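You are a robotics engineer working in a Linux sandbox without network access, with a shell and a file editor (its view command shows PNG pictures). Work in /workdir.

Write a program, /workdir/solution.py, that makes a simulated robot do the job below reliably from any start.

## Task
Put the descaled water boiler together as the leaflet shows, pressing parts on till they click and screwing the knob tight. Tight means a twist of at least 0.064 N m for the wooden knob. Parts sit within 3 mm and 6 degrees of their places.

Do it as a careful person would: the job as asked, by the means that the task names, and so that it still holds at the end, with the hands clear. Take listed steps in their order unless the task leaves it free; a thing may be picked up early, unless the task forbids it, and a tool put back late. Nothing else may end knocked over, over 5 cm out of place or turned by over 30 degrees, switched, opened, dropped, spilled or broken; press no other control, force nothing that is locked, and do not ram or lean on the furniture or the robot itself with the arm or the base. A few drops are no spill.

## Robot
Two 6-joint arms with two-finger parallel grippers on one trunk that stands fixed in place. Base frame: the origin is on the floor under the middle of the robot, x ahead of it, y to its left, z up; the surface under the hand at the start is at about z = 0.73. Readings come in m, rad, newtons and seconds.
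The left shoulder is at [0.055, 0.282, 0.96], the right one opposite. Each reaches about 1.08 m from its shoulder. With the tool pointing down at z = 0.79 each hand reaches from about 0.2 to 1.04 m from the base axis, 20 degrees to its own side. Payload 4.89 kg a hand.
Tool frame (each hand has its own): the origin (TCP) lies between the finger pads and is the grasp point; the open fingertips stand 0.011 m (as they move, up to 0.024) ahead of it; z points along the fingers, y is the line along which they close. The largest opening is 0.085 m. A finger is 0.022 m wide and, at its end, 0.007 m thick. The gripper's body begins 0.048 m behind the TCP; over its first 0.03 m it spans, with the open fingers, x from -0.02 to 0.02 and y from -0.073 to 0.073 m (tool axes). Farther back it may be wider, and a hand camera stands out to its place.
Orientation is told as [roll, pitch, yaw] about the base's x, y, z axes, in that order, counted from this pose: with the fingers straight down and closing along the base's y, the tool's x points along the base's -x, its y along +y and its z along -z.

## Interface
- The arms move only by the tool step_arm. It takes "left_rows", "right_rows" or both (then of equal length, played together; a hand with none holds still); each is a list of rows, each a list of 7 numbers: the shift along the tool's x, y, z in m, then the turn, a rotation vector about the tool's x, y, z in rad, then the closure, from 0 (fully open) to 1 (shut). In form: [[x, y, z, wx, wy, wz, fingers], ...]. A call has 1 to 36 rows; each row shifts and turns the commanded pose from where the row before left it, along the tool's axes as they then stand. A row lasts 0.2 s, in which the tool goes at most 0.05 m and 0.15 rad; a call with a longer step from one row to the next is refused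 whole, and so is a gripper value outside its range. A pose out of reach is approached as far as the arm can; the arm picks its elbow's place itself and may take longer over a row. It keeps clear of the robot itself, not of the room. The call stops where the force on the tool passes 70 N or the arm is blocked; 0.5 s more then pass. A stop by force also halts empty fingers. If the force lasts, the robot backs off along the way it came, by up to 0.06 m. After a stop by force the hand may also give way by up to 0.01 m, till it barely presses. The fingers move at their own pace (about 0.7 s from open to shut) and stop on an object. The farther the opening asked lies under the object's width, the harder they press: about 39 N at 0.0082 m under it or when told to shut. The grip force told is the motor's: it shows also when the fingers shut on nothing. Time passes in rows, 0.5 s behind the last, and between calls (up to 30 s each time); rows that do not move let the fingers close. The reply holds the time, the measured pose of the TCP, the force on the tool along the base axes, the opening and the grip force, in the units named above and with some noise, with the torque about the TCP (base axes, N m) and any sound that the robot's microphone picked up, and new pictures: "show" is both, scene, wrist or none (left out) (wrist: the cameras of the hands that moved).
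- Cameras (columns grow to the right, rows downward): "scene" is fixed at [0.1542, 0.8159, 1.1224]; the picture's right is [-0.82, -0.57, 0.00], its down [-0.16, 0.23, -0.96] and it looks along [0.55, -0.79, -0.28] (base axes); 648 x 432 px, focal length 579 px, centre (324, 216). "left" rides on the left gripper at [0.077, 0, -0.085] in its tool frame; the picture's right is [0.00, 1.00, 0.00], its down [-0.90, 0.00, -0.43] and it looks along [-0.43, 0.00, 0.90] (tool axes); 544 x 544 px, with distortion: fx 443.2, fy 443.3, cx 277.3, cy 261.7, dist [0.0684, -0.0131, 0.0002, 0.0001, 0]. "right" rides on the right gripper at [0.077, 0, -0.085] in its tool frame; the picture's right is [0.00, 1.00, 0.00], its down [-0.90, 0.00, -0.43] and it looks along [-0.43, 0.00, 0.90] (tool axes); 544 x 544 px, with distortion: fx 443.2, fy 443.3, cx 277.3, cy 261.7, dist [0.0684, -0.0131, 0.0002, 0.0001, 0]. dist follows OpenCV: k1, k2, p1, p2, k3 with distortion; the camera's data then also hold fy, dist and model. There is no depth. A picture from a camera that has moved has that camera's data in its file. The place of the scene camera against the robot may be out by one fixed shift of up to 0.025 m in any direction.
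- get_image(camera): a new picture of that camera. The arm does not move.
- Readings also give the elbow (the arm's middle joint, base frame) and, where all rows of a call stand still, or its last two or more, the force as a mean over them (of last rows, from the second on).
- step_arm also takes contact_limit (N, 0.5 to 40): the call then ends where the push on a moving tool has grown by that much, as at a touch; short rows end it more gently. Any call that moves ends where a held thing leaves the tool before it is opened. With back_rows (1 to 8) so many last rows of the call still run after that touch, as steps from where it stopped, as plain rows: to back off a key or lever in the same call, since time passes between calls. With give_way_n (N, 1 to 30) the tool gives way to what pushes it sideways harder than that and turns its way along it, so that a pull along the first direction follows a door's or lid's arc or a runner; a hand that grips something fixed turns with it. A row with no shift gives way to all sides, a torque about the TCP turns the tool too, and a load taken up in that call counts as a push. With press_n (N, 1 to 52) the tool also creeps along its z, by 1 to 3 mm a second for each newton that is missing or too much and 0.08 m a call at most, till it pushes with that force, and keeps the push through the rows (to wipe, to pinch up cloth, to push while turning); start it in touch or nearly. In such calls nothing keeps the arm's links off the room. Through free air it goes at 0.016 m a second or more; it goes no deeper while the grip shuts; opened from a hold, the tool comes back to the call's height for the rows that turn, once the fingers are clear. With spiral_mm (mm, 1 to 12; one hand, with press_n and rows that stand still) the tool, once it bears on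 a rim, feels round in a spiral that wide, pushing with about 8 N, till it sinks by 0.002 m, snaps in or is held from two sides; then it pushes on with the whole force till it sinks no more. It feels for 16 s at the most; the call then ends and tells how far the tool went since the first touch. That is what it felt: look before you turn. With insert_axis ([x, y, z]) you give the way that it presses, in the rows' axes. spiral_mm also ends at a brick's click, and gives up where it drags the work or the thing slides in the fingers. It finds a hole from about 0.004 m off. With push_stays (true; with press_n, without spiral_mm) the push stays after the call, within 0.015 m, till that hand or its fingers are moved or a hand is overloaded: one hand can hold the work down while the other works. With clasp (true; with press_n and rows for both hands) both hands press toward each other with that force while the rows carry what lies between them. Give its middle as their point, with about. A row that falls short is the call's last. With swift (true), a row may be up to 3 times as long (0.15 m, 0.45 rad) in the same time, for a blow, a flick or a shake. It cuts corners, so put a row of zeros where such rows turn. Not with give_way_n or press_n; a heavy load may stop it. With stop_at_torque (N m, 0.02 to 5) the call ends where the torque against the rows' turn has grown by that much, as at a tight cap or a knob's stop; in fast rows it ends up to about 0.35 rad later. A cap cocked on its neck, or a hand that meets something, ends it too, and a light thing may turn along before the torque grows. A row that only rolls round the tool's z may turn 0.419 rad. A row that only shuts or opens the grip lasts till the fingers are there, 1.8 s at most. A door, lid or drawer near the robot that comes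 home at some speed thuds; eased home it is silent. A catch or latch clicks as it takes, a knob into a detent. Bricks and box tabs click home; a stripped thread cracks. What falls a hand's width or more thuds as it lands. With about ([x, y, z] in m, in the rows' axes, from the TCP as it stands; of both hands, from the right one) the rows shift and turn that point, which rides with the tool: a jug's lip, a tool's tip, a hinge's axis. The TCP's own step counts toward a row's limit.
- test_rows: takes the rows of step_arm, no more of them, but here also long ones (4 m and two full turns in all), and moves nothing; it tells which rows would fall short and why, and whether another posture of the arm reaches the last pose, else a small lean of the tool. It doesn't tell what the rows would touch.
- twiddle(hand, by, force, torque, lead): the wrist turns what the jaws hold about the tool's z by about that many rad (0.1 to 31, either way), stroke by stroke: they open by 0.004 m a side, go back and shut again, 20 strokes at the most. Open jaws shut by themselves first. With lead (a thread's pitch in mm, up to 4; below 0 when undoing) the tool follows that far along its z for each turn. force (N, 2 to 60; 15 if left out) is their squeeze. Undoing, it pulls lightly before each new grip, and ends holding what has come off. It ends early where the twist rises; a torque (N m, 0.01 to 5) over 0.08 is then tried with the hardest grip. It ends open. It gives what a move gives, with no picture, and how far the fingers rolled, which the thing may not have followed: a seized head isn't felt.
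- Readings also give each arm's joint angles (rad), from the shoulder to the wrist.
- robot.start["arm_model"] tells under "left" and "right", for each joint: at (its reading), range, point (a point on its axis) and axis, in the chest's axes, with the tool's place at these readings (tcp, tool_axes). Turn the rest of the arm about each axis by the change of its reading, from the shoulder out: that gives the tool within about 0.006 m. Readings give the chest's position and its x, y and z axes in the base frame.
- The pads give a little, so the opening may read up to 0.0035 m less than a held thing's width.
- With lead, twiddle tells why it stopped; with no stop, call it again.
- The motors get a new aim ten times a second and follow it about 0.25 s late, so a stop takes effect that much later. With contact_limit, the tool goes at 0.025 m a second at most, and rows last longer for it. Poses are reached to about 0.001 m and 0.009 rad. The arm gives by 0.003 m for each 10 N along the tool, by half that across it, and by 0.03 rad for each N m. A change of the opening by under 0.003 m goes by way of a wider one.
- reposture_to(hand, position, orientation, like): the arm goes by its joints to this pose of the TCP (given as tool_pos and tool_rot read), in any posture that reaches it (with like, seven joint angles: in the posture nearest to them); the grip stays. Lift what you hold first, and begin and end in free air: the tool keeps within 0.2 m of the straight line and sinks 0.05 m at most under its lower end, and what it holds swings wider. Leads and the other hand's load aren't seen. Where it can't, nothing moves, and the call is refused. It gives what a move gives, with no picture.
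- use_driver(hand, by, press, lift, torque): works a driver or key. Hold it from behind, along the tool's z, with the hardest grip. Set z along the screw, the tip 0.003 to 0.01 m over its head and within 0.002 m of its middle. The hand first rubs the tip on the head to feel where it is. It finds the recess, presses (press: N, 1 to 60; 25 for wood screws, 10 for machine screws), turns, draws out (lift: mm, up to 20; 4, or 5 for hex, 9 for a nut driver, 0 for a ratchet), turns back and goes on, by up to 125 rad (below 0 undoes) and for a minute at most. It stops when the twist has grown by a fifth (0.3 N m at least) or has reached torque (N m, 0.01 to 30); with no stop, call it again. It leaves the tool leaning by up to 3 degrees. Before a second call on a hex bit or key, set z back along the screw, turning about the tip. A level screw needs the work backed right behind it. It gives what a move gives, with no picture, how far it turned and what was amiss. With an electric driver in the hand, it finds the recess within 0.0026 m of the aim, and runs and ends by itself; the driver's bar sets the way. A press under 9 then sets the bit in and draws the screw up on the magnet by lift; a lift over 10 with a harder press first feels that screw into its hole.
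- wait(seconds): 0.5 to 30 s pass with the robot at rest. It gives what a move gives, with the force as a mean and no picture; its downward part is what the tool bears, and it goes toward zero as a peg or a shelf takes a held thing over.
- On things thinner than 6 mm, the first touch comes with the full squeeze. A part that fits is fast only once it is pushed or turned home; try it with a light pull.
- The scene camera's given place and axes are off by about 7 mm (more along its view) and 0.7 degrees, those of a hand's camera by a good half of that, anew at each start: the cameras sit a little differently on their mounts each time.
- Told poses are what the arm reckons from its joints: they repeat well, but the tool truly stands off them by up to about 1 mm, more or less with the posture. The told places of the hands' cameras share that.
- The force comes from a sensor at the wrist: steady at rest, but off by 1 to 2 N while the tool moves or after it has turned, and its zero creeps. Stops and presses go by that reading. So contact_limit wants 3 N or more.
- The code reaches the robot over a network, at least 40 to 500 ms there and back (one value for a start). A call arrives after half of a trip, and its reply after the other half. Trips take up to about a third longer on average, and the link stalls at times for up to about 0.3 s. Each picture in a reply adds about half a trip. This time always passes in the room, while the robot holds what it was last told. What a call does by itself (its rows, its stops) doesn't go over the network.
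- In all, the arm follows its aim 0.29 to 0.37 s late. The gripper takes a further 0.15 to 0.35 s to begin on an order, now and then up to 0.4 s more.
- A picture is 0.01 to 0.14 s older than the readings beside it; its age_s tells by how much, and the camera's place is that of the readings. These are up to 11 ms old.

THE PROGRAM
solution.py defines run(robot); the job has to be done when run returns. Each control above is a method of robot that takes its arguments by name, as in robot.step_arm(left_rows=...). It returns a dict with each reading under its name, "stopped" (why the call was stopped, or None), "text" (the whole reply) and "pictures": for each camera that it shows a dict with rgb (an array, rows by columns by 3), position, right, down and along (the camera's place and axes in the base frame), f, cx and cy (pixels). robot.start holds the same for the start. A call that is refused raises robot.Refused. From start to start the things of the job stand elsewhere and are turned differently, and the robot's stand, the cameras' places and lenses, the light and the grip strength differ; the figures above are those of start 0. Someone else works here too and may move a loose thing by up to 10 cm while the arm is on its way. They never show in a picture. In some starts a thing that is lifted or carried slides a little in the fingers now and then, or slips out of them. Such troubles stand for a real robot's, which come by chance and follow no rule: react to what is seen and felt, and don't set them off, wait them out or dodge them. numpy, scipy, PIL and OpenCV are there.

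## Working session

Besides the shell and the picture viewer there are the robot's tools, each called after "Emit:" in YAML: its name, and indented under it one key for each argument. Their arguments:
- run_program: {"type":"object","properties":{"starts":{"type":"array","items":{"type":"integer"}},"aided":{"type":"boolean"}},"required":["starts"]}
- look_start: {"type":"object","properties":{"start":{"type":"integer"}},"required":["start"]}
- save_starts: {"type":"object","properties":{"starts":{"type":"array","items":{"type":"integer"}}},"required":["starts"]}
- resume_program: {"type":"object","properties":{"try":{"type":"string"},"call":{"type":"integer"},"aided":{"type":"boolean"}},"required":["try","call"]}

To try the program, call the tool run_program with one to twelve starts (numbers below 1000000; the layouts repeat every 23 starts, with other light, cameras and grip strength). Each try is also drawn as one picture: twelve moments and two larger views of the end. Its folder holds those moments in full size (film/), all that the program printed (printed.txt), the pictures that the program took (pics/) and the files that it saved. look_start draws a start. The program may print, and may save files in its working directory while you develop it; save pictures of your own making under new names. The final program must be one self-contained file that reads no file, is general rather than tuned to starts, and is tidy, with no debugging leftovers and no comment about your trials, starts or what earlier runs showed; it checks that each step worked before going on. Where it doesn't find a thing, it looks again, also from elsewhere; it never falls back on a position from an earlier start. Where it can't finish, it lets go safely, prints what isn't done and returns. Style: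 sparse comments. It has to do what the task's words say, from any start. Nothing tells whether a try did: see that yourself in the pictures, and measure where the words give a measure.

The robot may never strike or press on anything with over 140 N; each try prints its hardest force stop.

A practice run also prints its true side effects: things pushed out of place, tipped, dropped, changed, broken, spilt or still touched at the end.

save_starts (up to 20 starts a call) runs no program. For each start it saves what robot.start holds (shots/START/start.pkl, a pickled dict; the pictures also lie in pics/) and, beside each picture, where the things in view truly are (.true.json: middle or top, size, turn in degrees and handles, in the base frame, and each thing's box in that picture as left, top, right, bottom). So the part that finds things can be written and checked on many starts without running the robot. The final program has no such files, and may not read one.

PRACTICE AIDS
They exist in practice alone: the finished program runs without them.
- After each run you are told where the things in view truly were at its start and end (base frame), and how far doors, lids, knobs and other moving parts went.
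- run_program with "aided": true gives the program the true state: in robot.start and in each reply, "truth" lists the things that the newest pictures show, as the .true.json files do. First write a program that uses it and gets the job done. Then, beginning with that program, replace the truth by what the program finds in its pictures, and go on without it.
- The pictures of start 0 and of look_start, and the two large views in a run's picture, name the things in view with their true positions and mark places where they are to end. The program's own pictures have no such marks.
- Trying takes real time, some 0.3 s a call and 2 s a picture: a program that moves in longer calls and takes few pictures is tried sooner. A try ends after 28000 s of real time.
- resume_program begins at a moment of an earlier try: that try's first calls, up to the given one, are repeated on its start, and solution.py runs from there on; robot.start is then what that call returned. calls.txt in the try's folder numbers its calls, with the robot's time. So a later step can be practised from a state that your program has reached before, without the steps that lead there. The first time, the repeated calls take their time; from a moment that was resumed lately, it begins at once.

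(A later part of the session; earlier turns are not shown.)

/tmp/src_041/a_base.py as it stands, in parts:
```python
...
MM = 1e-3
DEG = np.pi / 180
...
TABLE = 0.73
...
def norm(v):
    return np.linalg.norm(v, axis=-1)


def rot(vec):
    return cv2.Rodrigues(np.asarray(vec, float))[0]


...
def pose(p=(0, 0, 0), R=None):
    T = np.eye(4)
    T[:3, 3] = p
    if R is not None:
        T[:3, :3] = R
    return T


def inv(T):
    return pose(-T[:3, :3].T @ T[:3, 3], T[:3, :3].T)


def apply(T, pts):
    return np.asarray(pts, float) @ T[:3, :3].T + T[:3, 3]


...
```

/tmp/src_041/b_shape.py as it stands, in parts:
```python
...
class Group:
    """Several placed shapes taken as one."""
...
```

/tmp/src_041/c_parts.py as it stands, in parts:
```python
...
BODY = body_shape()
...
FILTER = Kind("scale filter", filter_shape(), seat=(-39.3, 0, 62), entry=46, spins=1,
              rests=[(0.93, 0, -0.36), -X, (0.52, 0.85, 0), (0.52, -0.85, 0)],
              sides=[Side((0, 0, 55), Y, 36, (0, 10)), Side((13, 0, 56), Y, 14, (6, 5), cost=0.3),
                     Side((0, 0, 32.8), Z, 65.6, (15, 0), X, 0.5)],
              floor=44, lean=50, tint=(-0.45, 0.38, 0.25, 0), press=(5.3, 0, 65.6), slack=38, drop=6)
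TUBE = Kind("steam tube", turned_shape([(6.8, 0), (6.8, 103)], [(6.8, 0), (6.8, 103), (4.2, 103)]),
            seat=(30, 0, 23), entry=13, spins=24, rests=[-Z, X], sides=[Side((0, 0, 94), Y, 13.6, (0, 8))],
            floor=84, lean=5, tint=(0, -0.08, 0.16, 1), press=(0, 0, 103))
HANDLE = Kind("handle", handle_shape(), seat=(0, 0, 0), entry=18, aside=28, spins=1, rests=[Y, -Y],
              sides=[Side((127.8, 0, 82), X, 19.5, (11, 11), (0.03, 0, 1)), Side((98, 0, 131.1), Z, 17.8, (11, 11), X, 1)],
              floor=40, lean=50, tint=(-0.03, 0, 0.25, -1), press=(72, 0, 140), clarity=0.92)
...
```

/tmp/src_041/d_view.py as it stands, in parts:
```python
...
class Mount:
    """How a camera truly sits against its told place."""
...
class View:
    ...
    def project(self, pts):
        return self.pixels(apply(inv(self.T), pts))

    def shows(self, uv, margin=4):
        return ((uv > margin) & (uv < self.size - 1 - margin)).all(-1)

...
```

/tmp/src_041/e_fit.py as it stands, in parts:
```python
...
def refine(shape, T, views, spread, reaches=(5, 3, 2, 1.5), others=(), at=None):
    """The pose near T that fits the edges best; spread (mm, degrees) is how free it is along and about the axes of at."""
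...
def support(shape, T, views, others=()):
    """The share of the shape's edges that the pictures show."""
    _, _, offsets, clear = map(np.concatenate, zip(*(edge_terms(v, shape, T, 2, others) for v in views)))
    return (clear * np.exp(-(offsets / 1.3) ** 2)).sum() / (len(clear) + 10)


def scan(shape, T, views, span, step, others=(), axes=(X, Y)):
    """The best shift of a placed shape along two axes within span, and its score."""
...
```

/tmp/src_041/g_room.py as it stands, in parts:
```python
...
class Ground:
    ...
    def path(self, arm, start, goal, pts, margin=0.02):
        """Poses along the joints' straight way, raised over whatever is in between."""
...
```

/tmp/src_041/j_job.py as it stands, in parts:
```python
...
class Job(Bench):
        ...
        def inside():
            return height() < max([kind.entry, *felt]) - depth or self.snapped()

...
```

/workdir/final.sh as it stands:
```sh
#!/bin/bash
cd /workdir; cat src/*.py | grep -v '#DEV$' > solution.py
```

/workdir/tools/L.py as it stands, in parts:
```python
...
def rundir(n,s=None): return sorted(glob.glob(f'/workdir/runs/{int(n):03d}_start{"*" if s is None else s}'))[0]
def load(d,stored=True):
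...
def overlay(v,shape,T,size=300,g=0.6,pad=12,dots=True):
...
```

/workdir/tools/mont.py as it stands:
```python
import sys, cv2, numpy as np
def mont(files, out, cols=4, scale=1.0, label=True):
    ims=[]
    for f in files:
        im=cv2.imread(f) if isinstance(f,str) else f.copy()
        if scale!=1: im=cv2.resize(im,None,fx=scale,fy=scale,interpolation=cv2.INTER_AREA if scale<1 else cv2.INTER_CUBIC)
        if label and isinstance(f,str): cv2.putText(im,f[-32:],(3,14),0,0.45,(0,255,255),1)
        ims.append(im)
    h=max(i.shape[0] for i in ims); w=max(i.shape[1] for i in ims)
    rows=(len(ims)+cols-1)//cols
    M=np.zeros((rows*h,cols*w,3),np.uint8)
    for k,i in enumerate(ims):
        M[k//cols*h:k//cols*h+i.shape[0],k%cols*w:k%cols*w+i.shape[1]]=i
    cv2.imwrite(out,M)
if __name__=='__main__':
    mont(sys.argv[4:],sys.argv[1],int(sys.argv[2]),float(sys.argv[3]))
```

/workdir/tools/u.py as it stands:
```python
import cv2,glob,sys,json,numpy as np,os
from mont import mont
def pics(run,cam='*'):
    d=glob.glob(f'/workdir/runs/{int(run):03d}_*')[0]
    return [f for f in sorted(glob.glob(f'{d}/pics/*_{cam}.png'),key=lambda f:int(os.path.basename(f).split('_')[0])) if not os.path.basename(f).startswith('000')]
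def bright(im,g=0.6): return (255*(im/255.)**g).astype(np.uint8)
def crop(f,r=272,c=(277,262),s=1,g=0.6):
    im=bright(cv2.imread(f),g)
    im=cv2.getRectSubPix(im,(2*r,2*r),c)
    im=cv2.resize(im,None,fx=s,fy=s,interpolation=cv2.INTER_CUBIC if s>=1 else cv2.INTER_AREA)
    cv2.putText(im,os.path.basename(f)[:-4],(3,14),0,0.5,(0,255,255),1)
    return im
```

Emit:
run_program:
  starts: [179,180,181,182,183,184,185,186,187,188]

```text
start 179: the program ran to its end; ended at 923 s after 309 calls; force stops 0; side effects: none; picture: runs/041_start179/film.png
truly, at the start (base frame, m): water boiler body middle [0.654, 0.026, 0.8], turned -114.0 degrees; scale filter middle [0.528, 0.446, 0.739], turned -24.0 degrees; steam tube middle [0.597, 0.203, 0.789], turned -91.0 degrees; water boiler handle middle [0.639, -0.2, 0.75], turned -86.0 degrees; switch cover middle [0.623, -0.353, 0.747], turned -121.0 degrees; lamp lens middle [0.628, -0.282, 0.748], turned 31.0 degrees; water boiler lid middle [0.718, 0.273, 0.756], turned 25.0 degrees; wooden knob middle [0.539, 0.291, 0.749], turned -141.0 degrees; boiler handle board middle [0.658, -0.25, 0.738], turned -86.0 degrees; boiler lid board middle [0.668, 0.292, 0.744], turned -91.0 degrees
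truly, at the end (base frame, m): water boiler body middle [0.654, 0.026, 0.8], turned -113.0 degrees; water boiler handle middle [0.615, -0.064, 0.807], turned -114.0 degrees; switch cover middle [0.613, -0.07, 0.872], turned -114.0 degrees; lamp lens middle [0.625, -0.042, 0.872], turned 37.0 degrees; water boiler lid middle [0.655, 0.027, 0.882], turned 20.0 degrees; wooden knob middle [0.655, 0.027, 0.903], turned -161.0 degrees
truly, parts that move: kettle lid turns from 0 (shut) to 82 (open) degrees: -0 at the start, -0 to -0 on the way, -0 at the end; kettle switch turns from 0 (shut) to 14 (open) degrees: 0 at the start, 0 to 0 on the way, 0 at the end
trying again: the lamp lens has moved
trying again: the lid slipped out of the fingers
trying again: the lid slipped out of the fingers

start 180: the program ran to its end; ended at 913 s after 344 calls; force stops 0; side effects: none; picture: runs/041_start180/film.png
truly, at the start (base frame, m): water boiler body middle [0.764, 0.099, 0.8], turned -99.0 degrees; scale filter middle [0.699, 0.307, 0.742], turned 138.0 degrees; steam tube middle [0.634, 0.302, 0.789], turned -92.0 degrees; water boiler handle middle [0.688, -0.113, 0.75], turned -94.0 degrees; switch cover middle [0.797, -0.253, 0.747], turned -37.0 degrees; lamp lens middle [0.613, -0.201, 0.748], turned 68.0 degrees; water boiler lid middle [0.833, 0.284, 0.756], turned 95.0 degrees; wooden knob middle [0.679, 0.268, 0.749], turned 80.0 degrees; boiler handle board middle [0.7, -0.166, 0.738], turned -94.0 degrees; boiler lid board middle [0.708, 0.389, 0.744], turned -92.0 degrees
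truly, at the end (base frame, m): water boiler body middle [0.759, 0.108, 0.8], turned -108.0 degrees; water boiler handle middle [0.729, 0.014, 0.807], turned -108.0 degrees; switch cover middle [0.727, 0.009, 0.872], turned -107.0 degrees; lamp lens middle [0.736, 0.037, 0.872], turned 115.0 degrees; water boiler lid middle [0.76, 0.109, 0.882], turned 94.0 degrees; wooden knob middle [0.76, 0.109, 0.903], turned 65.0 degrees
truly, parts that move: kettle lid turns from 0 (shut) to 82 (open) degrees: -0 at the start, -0 to -0 on the way, -0 at the end; kettle switch turns from 0 (shut) to 14 (open) degrees: 0 at the start, 0 to 0 on the way, 0 at the end
trying again: the lid slipped out of the fingers

start 181: the program ran to its end; ended at 782 s after 276 calls; force stops 0; side effects: none; picture: runs/041_start181/film.png
truly, at the start (base frame, m): water boiler body middle [0.724, 0.026, 0.8], turned -91.0 degrees; scale filter middle [0.773, 0.247, 0.742], turned -58.0 degrees; steam tube middle [0.643, 0.181, 0.789], turned -90.0 degrees; water boiler handle middle [0.688, -0.206, 0.75], turned -88.0 degrees; switch cover middle [0.872, -0.344, 0.743], turned -172.0 degrees; lamp lens middle [0.578, -0.168, 0.748], turned -90.0 degrees; water boiler lid middle [0.852, 0.371, 0.756], turned -106.0 degrees; wooden knob middle [0.768, 0.163, 0.749], turned -124.0 degrees; boiler lid board middle [0.712, 0.271, 0.744], turned -90.0 degrees; boiler handle board middle [0.705, -0.258, 0.738], turned -88.0 degrees
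truly, at the end (base frame, m): water boiler body middle [0.654, 0.015, 0.8], turned -94.0 degrees; water boiler handle middle [0.647, -0.083, 0.807], turned -94.0 degrees; switch cover middle [0.646, -0.089, 0.872], turned -94.0 degrees; lamp lens middle [0.648, -0.06, 0.872], turned -19.0 degrees; water boiler lid middle [0.654, 0.016, 0.882], turned -140.0 degrees; wooden knob middle [0.654, 0.016, 0.903], turned -140.0 degrees
truly, parts that move: kettle lid turns from 0 (shut) to 82 (open) degrees: -0 at the start, -0 to -0 on the way, -0 at the end; kettle switch turns from 0 (shut) to 14 (open) degrees: 0 at the start, 0 to 0 on the way, 0 at the end

start 182: the program ran to its end; ended at 760 s after 277 calls; force stops 0; side effects: none; picture: runs/041_start182/film.png
truly, at the start (base frame, m): water boiler body middle [0.812, 0.144, 0.8], turned -80.0 degrees; scale filter middle [0.812, 0.306, 0.742], turned 62.0 degrees; steam tube middle [0.69, 0.317, 0.789], turned -91.0 degrees; water boiler handle middle [0.748, -0.077, 0.75], turned -84.0 degrees; switch cover middle [0.797, -0.23, 0.747], turned 76.0 degrees; lamp lens middle [0.779, -0.192, 0.748], turned -4.0 degrees; water boiler lid middle [0.867, 0.521, 0.756], turned 102.0 degrees; wooden knob middle [0.712, 0.459, 0.749], turned -141.0 degrees; boiler handle board middle [0.769, -0.127, 0.738], turned -84.0 degrees; boiler lid board middle [0.761, 0.406, 0.744], turned -91.0 degrees
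truly, at the end (base frame, m): water boiler body middle [0.72, 0.145, 0.8], turned -88.0 degrees; water boiler handle middle [0.723, 0.047, 0.807], turned -88.0 degrees; switch cover middle [0.723, 0.041, 0.872], turned 93.0 degrees; lamp lens middle [0.722, 0.071, 0.872], turned 87.0 degrees; water boiler lid middle [0.72, 0.147, 0.882], turned 29.0 degrees; wooden knob middle [0.72, 0.147, 0.903], turned 179.0 degrees
truly, parts that move: kettle lid turns from 0 (shut) to 82 (open) degrees: -0 at the start, -0 to -0 on the way, -0 at the end

start 183: the program ran to its end; ended at 929 s after 327 calls; force stops 0; side effects: none; picture: runs/041_start183/film.png
truly, at the start (base frame, m): water boiler body middle [0.741, 0.011, 0.8], turned 169.0 degrees; scale filter middle [0.755, 0.126, 0.742], turned 169.0 degrees; steam tube middle [0.639, 0.171, 0.789], turned -91.0 degrees; water boiler handle middle [0.708, -0.24, 0.75], turned -96.0 degrees; switch cover middle [0.723, -0.461, 0.738], turned -7.0 degrees; lamp lens middle [0.579, -0.386, 0.748], turned 66.0 degrees; water boiler lid middle [0.852, 0.283, 0.756], turned 18.0 degrees; wooden knob middle [0.87, 0.127, 0.745], turned 99.0 degrees; boiler lid board middle [0.71, 0.259, 0.744], turned -91.0 degrees; boiler handle board middle [0.718, -0.293, 0.738], turned -96.0 degrees; water boiler leaflet middle [1.074, 0.2, 0.863], turned -81.0 degrees
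truly, at the end (base frame, m): water boiler body middle [0.63, -0.005, 0.8], turned -138.0 degrees; water boiler handle middle [0.557, -0.072, 0.807], turned -137.0 degrees; switch cover middle [0.553, -0.076, 0.872], turned 42.0 degrees; lamp lens middle [0.575, -0.055, 0.872], turned 119.0 degrees; water boiler lid middle [0.631, -0.004, 0.882], turned 1.0 degrees; wooden knob middle [0.631, -0.004, 0.903], turned 67.0 degrees
truly, parts that move: kettle lid turns from 0 (shut) to 82 (open) degrees: -0 at the start, -0 to -0 on the way, -0 at the end

start 184: the program ran to its end; ended at 685 s after 226 calls; force stops 0; side effects: none; picture: runs/041_start184/film.png
truly, at the start (base frame, m): water boiler body middle [0.633, 0.011, 0.8], turned -88.0 degrees; scale filter middle [0.487, 0.128, 0.742], turned 81.0 degrees; steam tube middle [0.522, 0.21, 0.789], turned -91.0 degrees; water boiler handle middle [0.577, -0.187, 0.75], turned -91.0 degrees; switch cover middle [0.617, -0.373, 0.747], turned 101.0 degrees; lamp lens middle [0.693, -0.347, 0.748], turned -142.0 degrees; water boiler lid middle [0.689, 0.342, 0.756], turned -67.0 degrees; wooden knob middle [0.57, 0.35, 0.749], turned -152.0 degrees; boiler handle board middle [0.591, -0.239, 0.738], turned -91.0 degrees; cup middle [0.864, -0.117, 0.767], turned -86.0 degrees; kettle lid middle [0.99, -0.306, 0.924], turned to -0.0 degrees (shut 0.0, open 82.0); boiler lid board middle [0.594, 0.298, 0.744], turned -91.0 degrees; saucer middle [0.863, -0.1, 0.741], turned -90.0 degrees; electric kettle middle [0.985, -0.34, 0.831], turned -99.0 degrees; silver sachet middle [0.837, 0.048, 0.733]
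truly, at the end (base frame, m): water boiler body middle [0.633, 0.011, 0.8], turned -94.0 degrees; water boiler handle middle [0.626, -0.087, 0.807], turned -94.0 degrees; switch cover middle [0.625, -0.093, 0.872], turned 86.0 degrees; lamp lens middle [0.627, -0.063, 0.872], turned -57.0 degrees; water boiler lid middle [0.633, 0.013, 0.882], turned -102.0 degrees; wooden knob middle [0.633, 0.013, 0.903], turned 173.0 degrees
truly, parts that move: kettle lid turns from 0 (shut) to 82 (open) degrees: -0 at the start, -0 to -0 on the way, -0 at the end; kettle switch turns from 0 (shut) to 14 (open) degrees: 0 at the start, 0 to 0 on the way, 0 at the end

start 185: the program ran to its end; ended at 783 s after 301 calls; force stops 0; side effects: none; picture: runs/041_start185/film.png
truly, at the start (base frame, m): water boiler body middle [0.654, 0.031, 0.8], turned -94.0 degrees; scale filter middle [0.6, 0.22, 0.742], turned 104.0 degrees; steam tube middle [0.533, 0.206, 0.789], turned -89.0 degrees; water boiler handle middle [0.587, -0.19, 0.75], turned -89.0 degrees; switch cover middle [0.477, -0.376, 0.747], turned 77.0 degrees; lamp lens middle [0.692, -0.214, 0.748], turned -58.0 degrees; water boiler lid middle [0.701, 0.371, 0.756], turned -99.0 degrees; wooden knob middle [0.569, 0.352, 0.749], turned 146.0 degrees; boiler lid board middle [0.602, 0.297, 0.744], turned -89.0 degrees; boiler handle board middle [0.604, -0.242, 0.738], turned -89.0 degrees; water boiler leaflet middle [1.012, 0.198, 0.864], turned -82.0 degrees; cup middle [0.864, -0.117, 0.767], turned -86.0 degrees; silver sachet middle [0.889, 0.037, 0.736]; saucer middle [0.863, -0.1, 0.741], turned -90.0 degrees
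truly, at the end (base frame, m): water boiler body middle [0.653, 0.032, 0.8], turned -101.0 degrees; water boiler handle middle [0.634, -0.065, 0.807], turned -101.0 degrees; switch cover middle [0.633, -0.071, 0.872], turned 79.0 degrees; lamp lens middle [0.639, -0.042, 0.872], turned 21.0 degrees; water boiler lid middle [0.653, 0.033, 0.882], turned -144.0 degrees; wooden knob middle [0.653, 0.033, 0.903], turned 113.0 degrees
truly, parts that move: kettle switch turns from 0 (shut) to 14 (open) degrees: 0 at the start, 0 to 0 on the way, 0 at the end; kettle lid turns from 0 (shut) to 82 (open) degrees: -0 at the start, -0 to -0 on the way, -0 at the end
trying again: the lid slipped out of the fingers
trying again: the lid slipped out of the fingers

start 186: the program ran to its end; ended at 801 s after 258 calls; force stops 0; side effects: none; picture: runs/041_start186/film.png
truly, at the start (base frame, m): water boiler body middle [0.743, 0.103, 0.8], turned 87.0 degrees; scale filter middle [0.631, 0.52, 0.737], turned 135.0 degrees; steam tube middle [0.63, 0.278, 0.789], turned -80.0 degrees; water boiler handle middle [0.65, -0.104, 0.75], turned -89.0 degrees; switch cover middle [0.777, -0.109, 0.747], turned 48.0 degrees; lamp lens middle [0.798, -0.27, 0.748], turned -3.0 degrees; water boiler lid middle [0.795, 0.453, 0.756], turned 26.0 degrees; wooden knob middle [0.691, 0.341, 0.749], turned -58.0 degrees; boiler handle board middle [0.666, -0.155, 0.738], turned -89.0 degrees; boiler lid board middle [0.683, 0.379, 0.744], turned -80.0 degrees; kettle lid middle [1.04, -0.206, 0.924], turned to -0.0 degrees (shut 0.0, open 82.0); cup middle [0.914, -0.017, 0.767], turned -86.0 degrees; saucer middle [0.913, 0.0, 0.741], turned -90.0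 degrees
truly, at the end (base frame, m): water boiler body middle [0.699, 0.101, 0.8], turned -154.0 degrees; water boiler handle middle [0.61, 0.059, 0.807], turned -155.0 degrees; switch cover middle [0.604, 0.056, 0.872], turned 26.0 degrees; lamp lens middle [0.632, 0.069, 0.872], turned 29.0 degrees; water boiler lid middle [0.7, 0.102, 0.882], turned 6.0 degrees; wooden knob middle [0.7, 0.102, 0.903], turned -57.0 degrees
truly, parts that move: kettle lid turns from 0 (shut) to 82 (open) degrees: -0 at the start, -0 to -0 on the way, -0 at the end; kettle switch turns from 0 (shut) to 14 (open) degrees: 0 at the start, 0 to 0 on the way, 0 at the end

start 187: the program ran to its end; ended at 746 s after 257 calls; force stops 0; side effects: none; picture: runs/041_start187/film.png
truly, at the start (base frame, m): water boiler body middle [0.738, 0.115, 0.8], turned -111.0 degrees; scale filter middle [0.638, 0.252, 0.739], turned 52.0 degrees; steam tube middle [0.66, 0.314, 0.789], turned -99.0 degrees; water boiler handle middle [0.71, -0.103, 0.75], turned -93.0 degrees; switch cover middle [0.557, -0.177, 0.738], turned 79.0 degrees; lamp lens middle [0.618, -0.235, 0.748], turned 144.0 degrees; water boiler lid middle [0.765, 0.3, 0.756], turned 50.0 degrees; wooden knob middle [0.686, 0.45, 0.749], turned 29.0 degrees; boiler lid board middle [0.743, 0.391, 0.744], turned -99.0 degrees; boiler handle board middle [0.723, -0.156, 0.738], turned -93.0 degrees
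truly, at the end (base frame, m): water boiler body middle [0.738, 0.116, 0.8], turned -113.0 degrees; water boiler handle middle [0.699, 0.025, 0.807], turned -113.0 degrees; switch cover middle [0.697, 0.02, 0.872], turned -113.0 degrees; lamp lens middle [0.709, 0.047, 0.872], turned -150.0 degrees; water boiler lid middle [0.739, 0.117, 0.882], turned 27.0 degrees; wooden knob middle [0.739, 0.117, 0.903], turned -21.0 degrees
truly, parts that move: kettle lid turns from 0 (shut) to 82 (open) degrees: -0 at the start, -0 to -0 on the way, -0 at the end

start 188: the program ran to its end; ended at 743 s after 262 calls; force stops 0; side effects: none; picture: runs/041_start188/film.png
truly, at the start (base frame, m): water boiler body middle [0.66, 0.027, 0.8], turned -92.0 degrees; scale filter middle [0.745, 0.44, 0.739], turned -108.0 degrees; steam tube middle [0.602, 0.192, 0.789], turned -83.0 degrees; water boiler handle middle [0.63, -0.175, 0.75], turned -93.0 degrees; switch cover middle [0.6, -0.283, 0.747], turned -115.0 degrees; lamp lens middle [0.705, -0.036, 0.737], turned 173.0 degrees; water boiler lid middle [0.796, 0.229, 0.756], turned -77.0 degrees; wooden knob middle [0.566, 0.334, 0.749], turned -102.0 degrees; boiler lid board middle [0.661, 0.289, 0.744], turned -83.0 degrees; boiler handle board middle [0.643, -0.228, 0.738], turned -93.0 degrees; cup middle [0.914, -0.117, 0.767], turned -86.0 degrees; saucer middle [0.913, -0.1, 0.741], turned -90.0 degrees; kettle lid middle [1.04, -0.306, 0.924], turned to -0.0 degrees (shut 0.0, open 82.0)
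truly, at the end (base frame, m): water boiler body middle [0.631, 0.056, 0.8], turned -123.0 degrees; water boiler handle middle [0.577, -0.026, 0.807], turned -124.0 degrees; switch cover middle [0.573, -0.031, 0.872], turned -123.0 degrees; lamp lens middle [0.59, -0.006, 0.872], turned 27.0 degrees; water boiler lid middle [0.632, 0.057, 0.882], turned -111.0 degrees; wooden knob middle [0.632, 0.057, 0.903], turned -134.0 degrees
truly, parts that move: kettle lid turns from 0 (shut) to 82 (open) degrees: -0 at the start, -0 to -0 on the way, -0 at the end; kettle switch turns from 0 (shut) to 14 (open) degrees: 0 at the start, 0 to 0 on the way, 0 at the end
```

```bash
cd /workdir; ls runs/041_start179 runs/041_start179/film; ls runs/041_start179/pics | head -8; ls runs/041_start179/pics | wc -l; tail -30 runs/041_start179/calls.txt | cut -c1-260
```

```text
runs/041_start179:
calls.txt
film
film.png
pics
printed.txt
solution.py

runs/041_start179/film:
00_0s.png
01_25s.png
02_82s.png
03_114s.png
04_158s.png
05_201s.png
06_266s.png
07_335s.png
08_417s.png
09_567s.png
10_721s.png
11_923s.png
000_left.json
000_left.png
000_right.json
000_right.png
000_scene.json
000_scene.png
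002_left.json
002_left.png
232
280 721.5 s get_image
281 723.9 s step_arm
282 724.3 s get_image
283 726.6 s step_arm
284 730.8 s step_arm
285 732.8 s step_arm
286 735.5 s step_arm
287 739.3 s step_arm
288 741.4 s step_arm
289 743.1 s step_arm
290 749.8 s step_arm
291 750.2 s get_image
292 753.1 s step_arm
293 796.5 s twiddle
294 796.9 s get_image
295 799.5 s step_arm
296 851.5 s twiddle
297 852.0 s get_image
298 853.8 s step_arm
299 903.0 s twiddle
300 905.3 s step_arm
301 906.7 s step_arm
302 908.2 s step_arm
303 909.6 s step_arm
304 911.9 s step_arm
305 913.1 s step_arm
306 914.4 s step_arm
307 916.0 s step_arm
308 917.7 s step_arm
309 923.1 s step_arm
```

View /workdir/runs/041_start179/film.png

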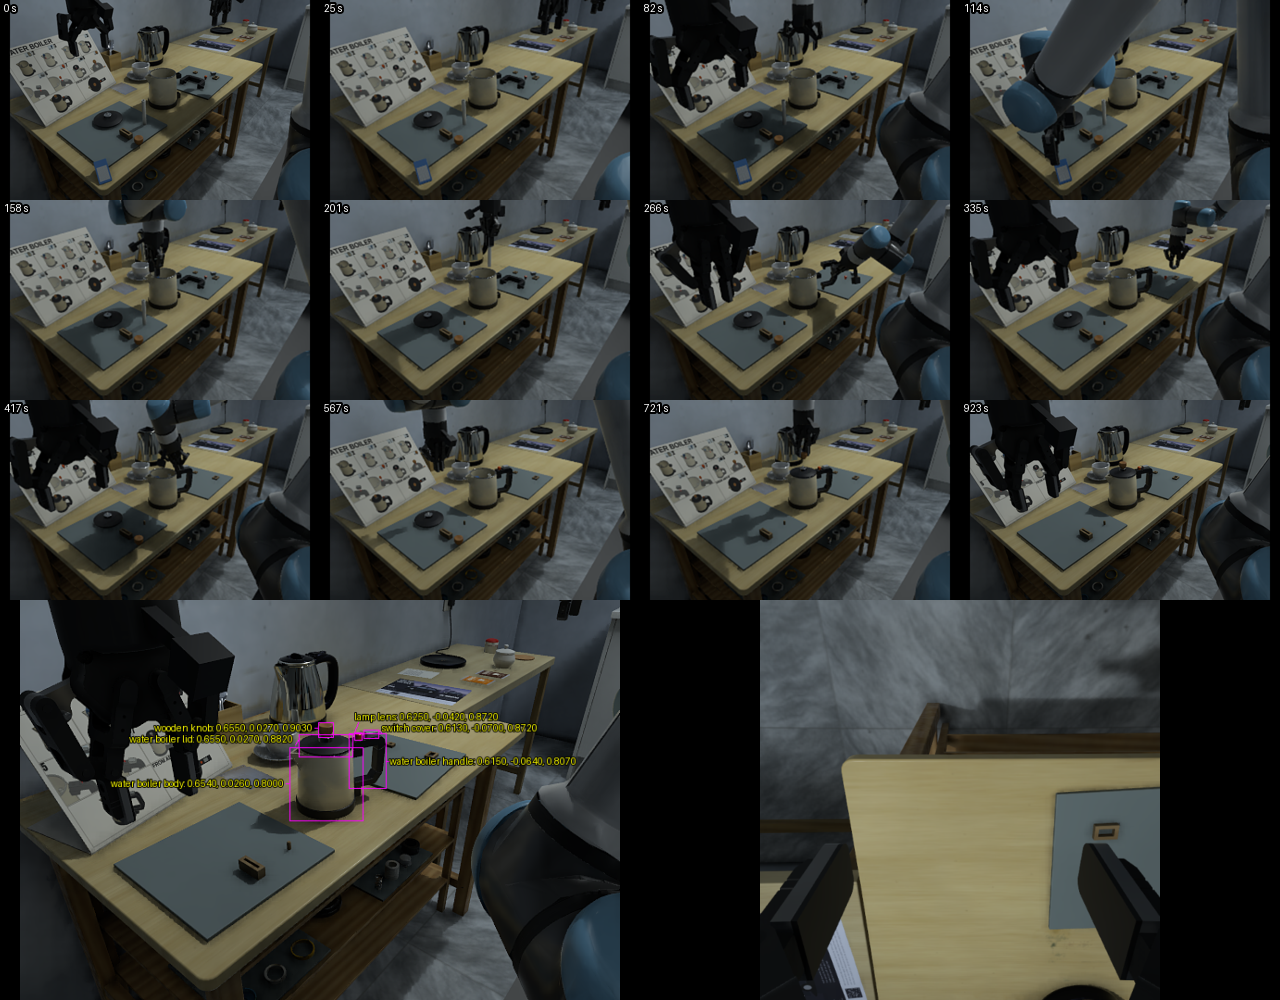

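```bash
cd /workdir && cat runs/041_start179/pics/002_left.json | head -c 900; echo; ls runs/041_start179/pics | grep png | tr '\n' ' '; cat tools/L.py
```

```text
{"position": [0.6446, 0.0092, 1.164], "right": [-0.0006, 1.0, -0.0011], "down": [0.9033, 0.001, 0.4288], "along": [0.4288, -0.0008, -0.9033], "f": 443.2, "cx": 277.3, "cy": 261.7, "fy": 443.3, "dist": [0.0684, -0.0131, 0.0002, 0.0001, 0], "model": "radial", "age_s": 0.022}
000_left.png 000_right.png 000_scene.png 002_left.png 003_right.png 006_left.png 007_right.png 009_left.png 010_right.png 013_left.png 014_right.png 016_left.png 017_right.png 020_left.png 021_right.png 024_left.png 025_right.png 027_left.png 028_right.png 031_left.png 032_right.png 036_right.png 039_right.png 042_right.png 047_left.png 050_left.png 053_left.png 056_left.png 058_left.png 061_left.png 067_left.png 069_left.png 080_left.png 088_left.png 090_left.png 093_left.png 099_left.png 101_left.png 111_right.png 113_right.png 116_right.png 121_right.png 126_left.png 128_left.png 137_right.png 144_right.png 146_right.png 148_right.png 154_right.png 156_right.png 163_right.png 165_right.png 167_right.png 172_right.png 174_right.png 176_right.png 178_right.png 181_right.png 186_right.png 188_right.png 195_right.png 203_left.png 205_left.png 207_left.png 217_left.png 218_right.png 220_left.png 221_right.png 223_left.png 224_right.png 227_left.png 228_right.png 230_left.png 231_right.png 233_left.png 234_right.png 236_left.png 237_right.png 239_left.png 240_right.png 242_left.png 243_right.png 247_left.png 249_left.png 251_left.png 261_left.png 262_right.png 264_left.png 265_right.png 267_left.png 268_right.png 270_left.png 271_right.png 273_left.png 274_right.png 276_left.png 278_right.png 280_left.png 281_right.png 283_left.png 284_right.png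 286_left.png 287_right.png 291_left.png 293_left.png 295_left.png 300_left.png 302_left.png 312_left.png 314_left.png 316_left.png 322_left.png 324_left.png 333_left.png 337_left.png 341_left.png import glob,pickle,json,os,sys,time
for f in sorted(glob.glob('/workdir/src/*.py')): exec(compile(open(f).read(),f,'exec'))
from mont import mont
from u import bright
np.set_printoptions(precision=4,suppress=True,linewidth=200)
def rundir(n,s=None): return sorted(glob.glob(f'/workdir/runs/{int(n):03d}_start{"*" if s is None else s}'))[0]
def load(d,stored=True):
    M={'left':Mount(),'right':Mount()}; V=[]
    for f in sorted(glob.glob(d+'/v*.pkl')):
        p=pickle.load(open(f,'rb')); pic=dict(p['pic']); pic['rgb']=cv2.imdecode(pic['rgb'],1)
        v=View(pic,M[p['side']]); v.tool,v.gap,v.told=p['tool'],p['gap'],p['tool']@p['camera']; v.side=p['side']; v.truth={t['name']:t for t in p['truth'] or []}; v.name=int(f[-7:-4])
        if 'between_fingers' in dir(v): v.between_fingers(p['tool'],p['gap'])
        if stored: M[p['side']].offset=p['offset']
        V.append(v)
    return V
def truth(s):
    out={}
    for k in range(s%23,40,23):
      for f in glob.glob(f'/workdir/shots/{s if s<40 else k}/pics/*.true.json'):
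        d=json.load(open(f))
        for t in (d if isinstance(d,list) else d['things']): out.setdefault(t['name'],t)
    return out
def overlay(v,shape,T,size=300,g=0.6,pad=12,dots=True):
    pts,uv,n=v.edges_of(shape,T)
    if len(uv)==0: return np.zeros((size,size,3),np.uint8)
    c=(uv.min(0)+uv.max(0))/2; r=(uv.max(0)-uv.min(0)).max()/2+pad; s=size/2/r
    M=np.array([[s,0,size/2-s*c[0]],[0,s,size/2-s*c[1]]])
    im=cv2.warpAffine(bright(v.rgb[...,::-1],g),M,(size,size),flags=cv2.INTER_CUBIC)
    if dots:
        for p in uv: cv2.circle(im,tuple(np.int32((M@[*p,1])*16)),10,(0,255,0),-1,cv2.LINE_AA,4)
    cv2.putText(im,str(getattr(v,'name','')),(3,14),0,0.5,(0,255,255),1)
    return im
def show(T): return f"{T[:3,3]} {Rotation.from_matrix(T[:3,:3]).as_euler('xyz',degrees=True).round(1)}"
def oldviews(run):
    from u import pics
    M={'left':Mount(),'right':Mount()}
    M['left'].offset=nudge(np.array([-0.1,-4.15,6.05,0.33,-0.31,-0.35])); M['right'].offset=nudge(np.array([-3.03,-2.55,2.56,-0.04,-0.06,-0.04]))
    out={}
    for f in pics(run):
        n,c=os.path.basename(f)[:-4].split('_')
        if c in M:
            j=json.load(open(f[:-4]+'.json')); j['rgb']=cv2.imread(f)[...,::-1]
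            out[int(n)]=View(j,M[c]); out[int(n)].name=n
    return out
NM=dict(zip(KINDS,['scale filter','steam tube','water boiler handle','switch cover','lamp lens','water boiler lid','wooden knob']))
```

```bash
cd /workdir && cat > tools/inside.py <<'E'
"""filter and tube as the last pictures before the lid show them: inside.py RUN start:x,y,yaw ..."""
from L import *
import L
L.note=lambda *a:None
run=sys.argv[1]; ims=[]
for a in sys.argv[2:]:
    s,p=a.split(':'); x,y,yaw=map(float,p.split(','))
    body=pose((x,y,TABLE),rot(Z*yaw*DEG)); whole=Group([(BODY,pose()),(HANDLE.shape,pose())])
    got={}
    for f in sorted(glob.glob(rundir(run,s)+'/pics/*t.png'))[::-1]:
        j=json.load(open(f[:-4]+'.json')); j['rgb']=cv2.imread(f)[...,::-1]; v=View(j,Mount()); v.name=s+':'+os.path.basename(f)[:3]
        if not v.shows(v.project(apply(body,0.12*Z)),60) or norm(v.eye-apply(body,0.12*Z))>0.3: continue
        _,B=max((scan(whole,body@pose(R=rot(Z*t*DEG)),[v],0.012,MM) for t in range(-4,16,3)),key=lambda p:p[0])
        B=refine(whole,B,[v],(5,5,5,1,1,3),(8,6,4,3,2,1.5))
        for k in (FILTER,TUBE):
            if k in got: continue
            T=refine(k.shape,B@k.seat,[v],(0.5,0.5,5,1,1,1),(10,8,5,3,2),[(whole,B)])
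            sc=support(k.shape,T,[v],[(whole,B)])
            if sc>(0.42 if k is FILTER else 0.36): got[k]=(v,B,T,sc)
        if len(got)==2: break
    for k,(v,B,T,sc) in sorted(got.items(),key=lambda i:i[0].name):
        top=k.press; off=apply(inv(B@k.seat)@T,top)-top
        print(v.name,k.name,round(sc,2),'top off mm',(off/MM).round(1),'turn',round(np.arccos(min((inv(B)@T)[2,2],1))/DEG,1),flush=True)
        ims.append(overlay(v,Group([(q.shape,q.seat) for q in (FILTER,TUBE)]),B,300,pad=40,dots=False))
while len(ims)%5: ims.append(0*ims[0])
cv2.imwrite('v/in.png',np.vstack([np.hstack(ims[i:i+5]) for i in range(0,len(ims),5)]))
E
time ./py tools/inside.py 41 179:0.655,0.027,-114 180:0.76,0.109,-108 181:0.654,0.016,-94 182:0.72,0.147,-88 183:0.631,-0.004,-138 184:0.633,0.013,-94 185:0.653,0.033,-101 186:0.7,0.102,-154 187:0.739,0.117,-113 188:0.632,0.057,-123
```

```text
179:128 scale filter 0.69 top off mm [-1.2  0.6  6.2] turn 1.0
179:128 steam tube 0.75 top off mm [-0.9  0.4  1.7] turn 1.1
180:206 scale filter 0.69 top off mm [-0.4 -0.1  1.9] turn 0.1
180:206 steam tube 0.8 top off mm [-0.5 -0.1 -0.1] turn 0.4
181:234 scale filter 0.42 top off mm [ 0.3  1.1 -0.3] turn 1.0
181:234 steam tube 0.39 top off mm [-0.  -0.5 -2.8] turn 0.3
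182:237 scale filter 0.57 top off mm [ 0.1 -0.8  0.8] turn 0.7
182:237 steam tube 0.67 top off mm [-0.2 -1.5  0.1] turn 1.2
183:270 scale filter 0.65 top off mm [ 0.3  0.3 -0.3] turn 0.8
183:246 steam tube 0.71 top off mm [-0.4  0.2 -1.1] turn 0.5
184:193 scale filter 0.54 top off mm [-0.5 -0.3  0.4] turn 1.1
184:193 steam tube 0.67 top off mm [-0.3 -1.6 -1.1] turn 1.3
185:162 scale filter 0.54 top off mm [ 0.  -0.8  6.6] turn 0.6
185:181 steam tube 0.43 top off mm [-0.4 -0.2  2.6] turn 0.3
186:222 scale filter 0.44 top off mm [-0.3  0.1  0.1] turn 0.8
186:206 steam tube 0.7 top off mm [-0.3 -1.  -0.2] turn 0.9
187:211 scale filter 0.45 top off mm [ 0.   0.8 -0.7] turn 0.5
187:161 steam tube 0.63 top off mm [0.8 1.6 6.3] turn 1.3
188:225 scale filter 0.61 top off mm [ 0.5 -0.2  0.5] turn 1.0
188:225 steam tube 0.68 top off mm [-0.7 -1.5 -0.2] turn 1.3
real	0m23.320s
user	0m23.185s
sys	0m0.379s
```

View /workdir/v/in.png

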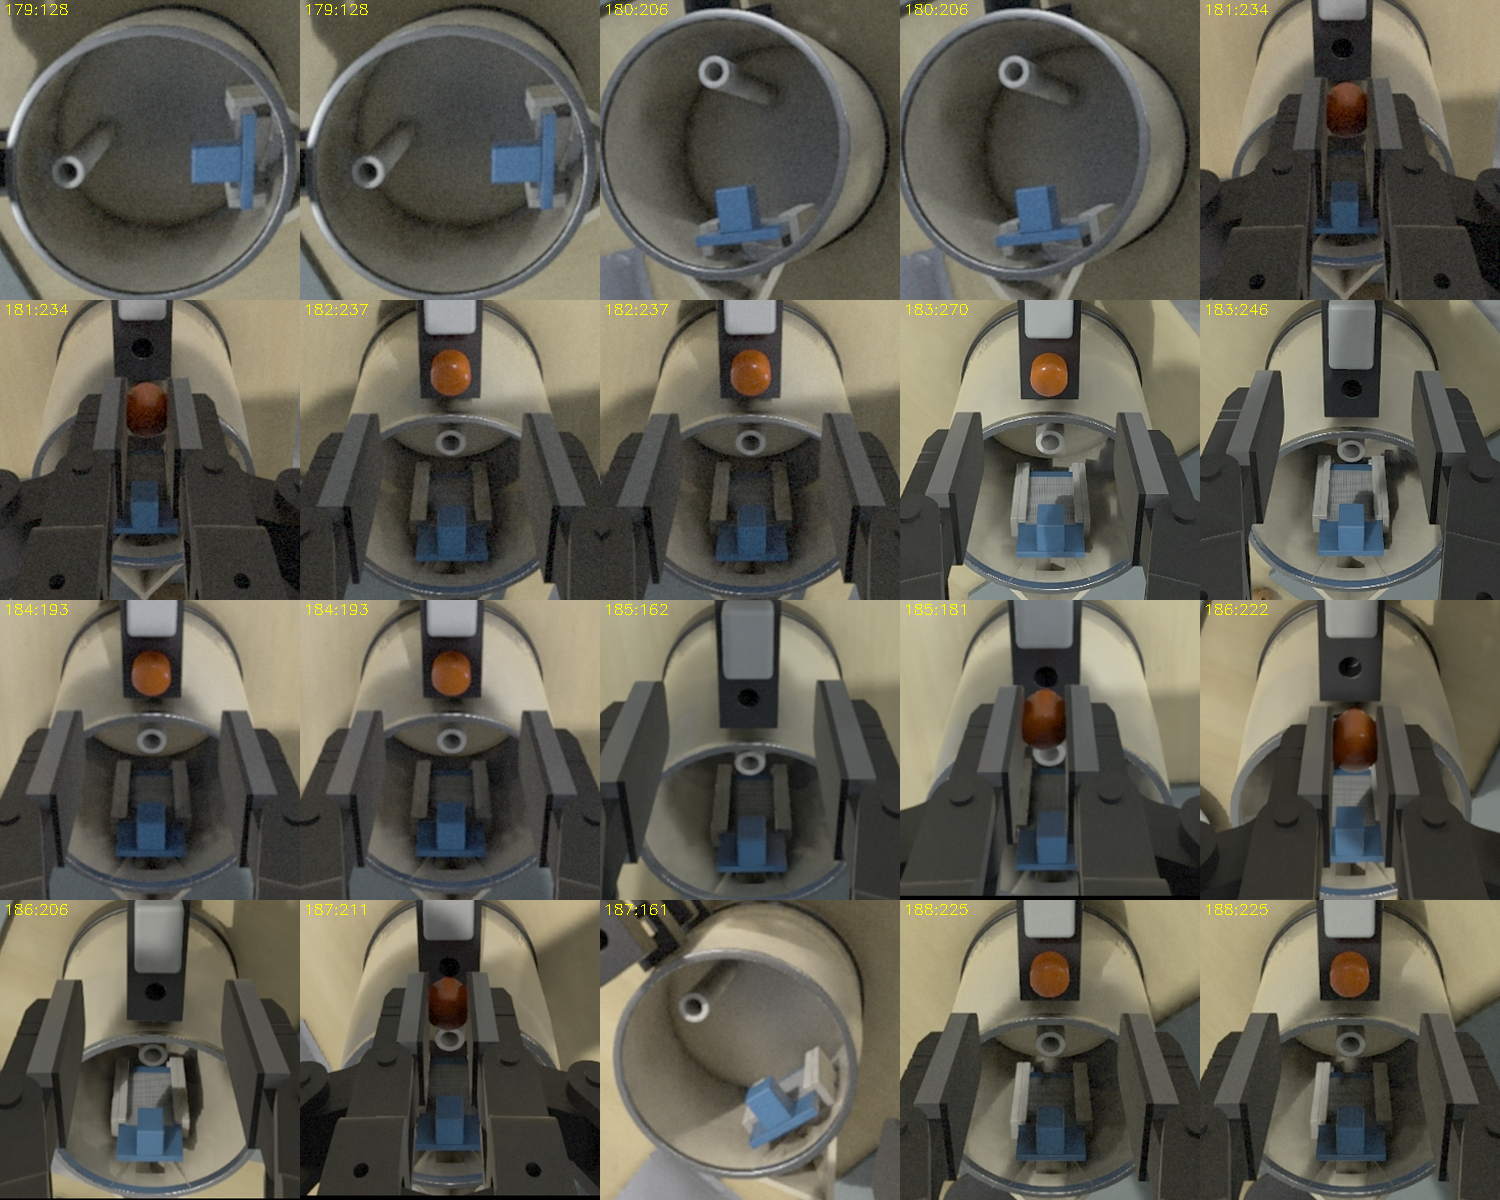

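```bash
cd /workdir && for sp in 179:128 185:162 187:161; do s=${sp%:*}; p=${sp#*:}; n=$(ls runs/041_start$s/pics | grep png | grep -v "^000" | grep -n "^$p" | cut -d: -f1); echo $s $(grep get_image runs/041_start$s/calls.txt | sed -n ${n}p); done
cat > solution.py <<'E'
def run(robot):
    seen = {}
    for c in ("left", "right"):
        seen.update({t["name"]: t for t in robot.get_image(camera=c)["truth"]})
    for n in ("water boiler body", "scale filter", "steam tube"):
        print(n, {k: v for k, v in seen.get(n, {}).items() if k in ("centre", "tilt", "turn", "yaw")})
E
```

```text
179 103 279.4 s get_image
185 133 310.4 s get_image
187 134 317.6 s get_image
```

Emit:
resume_program:
  try: "041_start179"
  call: 103
  aided: true

```text
start 179: the program ran to its end; ended at 281 s after 2 calls; force stops 0; side effects: kt handle is still touched; picture: runs/042_start179/film.png
truly, at the start (base frame, m): water boiler body middle [0.654, 0.026, 0.8], turned -114.0 degrees; scale filter middle [0.528, 0.446, 0.739], turned -24.0 degrees; steam tube middle [0.597, 0.203, 0.789], turned -91.0 degrees; water boiler handle middle [0.639, -0.2, 0.75], turned -86.0 degrees; switch cover middle [0.623, -0.353, 0.747], turned -121.0 degrees; lamp lens middle [0.628, -0.282, 0.748], turned 31.0 degrees; water boiler lid middle [0.718, 0.273, 0.756], turned 25.0 degrees; wooden knob middle [0.539, 0.291, 0.749], turned -141.0 degrees; boiler handle board middle [0.658, -0.25, 0.738], turned -86.0 degrees; boiler lid board middle [0.668, 0.292, 0.744], turned -91.0 degrees
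truly, at the end (base frame, m): water boiler body middle [0.654, 0.025, 0.8], turned -113.0 degrees; scale filter middle [0.666, 0.055, 0.825], turned -113.0 degrees; steam tube middle [0.643, -0.001, 0.805], turned 173.0 degrees; water boiler handle middle [0.616, -0.065, 0.835], turned -113.0 degrees; switch cover middle [0.623, -0.353, 0.747], turned -121.0 degrees; lamp lens middle [0.628, -0.282, 0.748], turned 31.0 degrees; water boiler lid middle [0.718, 0.273, 0.756], turned 25.0 degrees; wooden knob middle [0.539, 0.291, 0.749], turned -141.0 degrees; boiler handle board middle [0.658, -0.25, 0.738], turned -86.0 degrees; cup middle [0.914, -0.117, 0.767], turned -86.0 degrees; saucer middle [0.913, -0.1, 0.741], turned -90.0 degrees; silver sachet middle [0.887, 0.048, 0.733]; boiler lid board middle [0.668, 0.292, 0.744], turned -91.0 degrees
truly, parts that move: kettle lid turns from 0 (shut) to 82 (open) degrees: -0 at the start, -0 to -0 on the way, -0 at the end
water boiler body {'centre': [0.654, 0.025, 0.8], 'yaw': -113.0, 'tilt': 0}
scale filter {'centre': [0.666, 0.055, 0.825], 'yaw': -113.0, 'tilt': 1}
steam tube {'centre': [0.643, -0.001, 0.805], 'yaw': 173.0, 'tilt': 0}
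```

Emit:
resume_program:
  try: "041_start185"
  call: 133
  aided: true

```text
start 185: the program ran to its end; ended at 311 s after 2 calls; force stops 0; side effects: none; picture: runs/043_start185/film.png
truly, at the start (base frame, m): water boiler body middle [0.654, 0.031, 0.8], turned -94.0 degrees; scale filter middle [0.6, 0.22, 0.742], turned 104.0 degrees; steam tube middle [0.533, 0.206, 0.789], turned -89.0 degrees; water boiler handle middle [0.587, -0.19, 0.75], turned -89.0 degrees; switch cover middle [0.477, -0.376, 0.747], turned 77.0 degrees; lamp lens middle [0.692, -0.214, 0.748], turned -58.0 degrees; water boiler lid middle [0.701, 0.371, 0.756], turned -99.0 degrees; wooden knob middle [0.569, 0.352, 0.749], turned 146.0 degrees; boiler lid board middle [0.602, 0.297, 0.744], turned -89.0 degrees; boiler handle board middle [0.604, -0.242, 0.738], turned -89.0 degrees; water boiler leaflet middle [1.012, 0.198, 0.864], turned -82.0 degrees; cup middle [0.864, -0.117, 0.767], turned -86.0 degrees; silver sachet middle [0.889, 0.037, 0.736]; saucer middle [0.863, -0.1, 0.741], turned -90.0 degrees
truly, at the end (base frame, m): water boiler body middle [0.653, 0.032, 0.8], turned -94.0 degrees; scale filter middle [0.655, 0.064, 0.825], turned -94.0 degrees; steam tube middle [0.651, 0.003, 0.805], turned -167.0 degrees; water boiler handle middle [0.647, -0.067, 0.807], turned -94.0 degrees; switch cover middle [0.646, -0.072, 0.873], turned 86.0 degrees; lamp lens middle [0.692, -0.214, 0.748], turned -58.0 degrees; water boiler lid middle [0.701, 0.371, 0.756], turned -99.0 degrees; wooden knob middle [0.569, 0.352, 0.749], turned 146.0 degrees; boiler handle board middle [0.604, -0.242, 0.738], turned -89.0 degrees; cup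 middle [0.864, -0.117, 0.767], turned -86.0 degrees; saucer middle [0.863, -0.1, 0.741], turned -90.0 degrees; silver sachet middle [0.889, 0.037, 0.736]; boiler lid board middle [0.602, 0.297, 0.744], turned -89.0 degrees
water boiler body {'centre': [0.653, 0.032, 0.8], 'yaw': -94.0, 'tilt': 0}
scale filter {'centre': [0.655, 0.064, 0.825], 'yaw': -94.0, 'tilt': 0}
steam tube {'centre': [0.651, 0.003, 0.805], 'yaw': -167.0, 'tilt': 0}
```

Emit:
resume_program:
  try: "041_start187"
  call: 134
  aided: true

```text
start 187: the program ran to its end; ended at 318 s after 2 calls; force stops 0; side effects: kt handle is still touched; picture: runs/044_start187/film.png
truly, at the start (base frame, m): water boiler body middle [0.738, 0.115, 0.8], turned -111.0 degrees; scale filter middle [0.638, 0.252, 0.739], turned 52.0 degrees; steam tube middle [0.66, 0.314, 0.789], turned -99.0 degrees; water boiler handle middle [0.71, -0.103, 0.75], turned -93.0 degrees; switch cover middle [0.557, -0.177, 0.738], turned 79.0 degrees; lamp lens middle [0.618, -0.235, 0.748], turned 144.0 degrees; water boiler lid middle [0.765, 0.3, 0.756], turned 50.0 degrees; wooden knob middle [0.686, 0.45, 0.749], turned 29.0 degrees; boiler lid board middle [0.743, 0.391, 0.744], turned -99.0 degrees; boiler handle board middle [0.723, -0.156, 0.738], turned -93.0 degrees
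truly, at the end (base frame, m): water boiler body middle [0.738, 0.115, 0.8], turned -110.0 degrees; scale filter middle [0.749, 0.145, 0.825], turned -110.0 degrees; steam tube middle [0.728, 0.088, 0.805], turned 150.0 degrees; water boiler handle middle [0.703, 0.023, 0.837], turned -111.0 degrees; switch cover middle [0.557, -0.177, 0.738], turned 79.0 degrees; lamp lens middle [0.618, -0.235, 0.748], turned 144.0 degrees; water boiler lid middle [0.765, 0.3, 0.756], turned 50.0 degrees; boiler handle board middle [0.723, -0.156, 0.738], turned -93.0 degrees; cup middle [0.964, -0.017, 0.767], turned -86.0 degrees; saucer middle [0.963, 0.0, 0.741], turned -90.0 degrees; silver sachet middle [0.93, 0.156, 0.735]; boiler lid board middle [0.743, 0.391, 0.744], turned -99.0 degrees
truly, parts that move: kettle lid turns from 0 (shut) to 82 (open) degrees: -0 at the start, -0 to -0 on the way, -0 at the end
water boiler body {'centre': [0.738, 0.115, 0.8], 'yaw': -110.0, 'tilt': 0}
scale filter {'centre': [0.749, 0.145, 0.825], 'yaw': -110.0, 'tilt': 1}
steam tube {'centre': [0.728, 0.088, 0.805], 'yaw': 150.0, 'tilt': 0}
```

```bash
cd /workdir && ./final.sh && cmp solution.py /tmp/final_041.py && echo restored
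```

```text
restored
```

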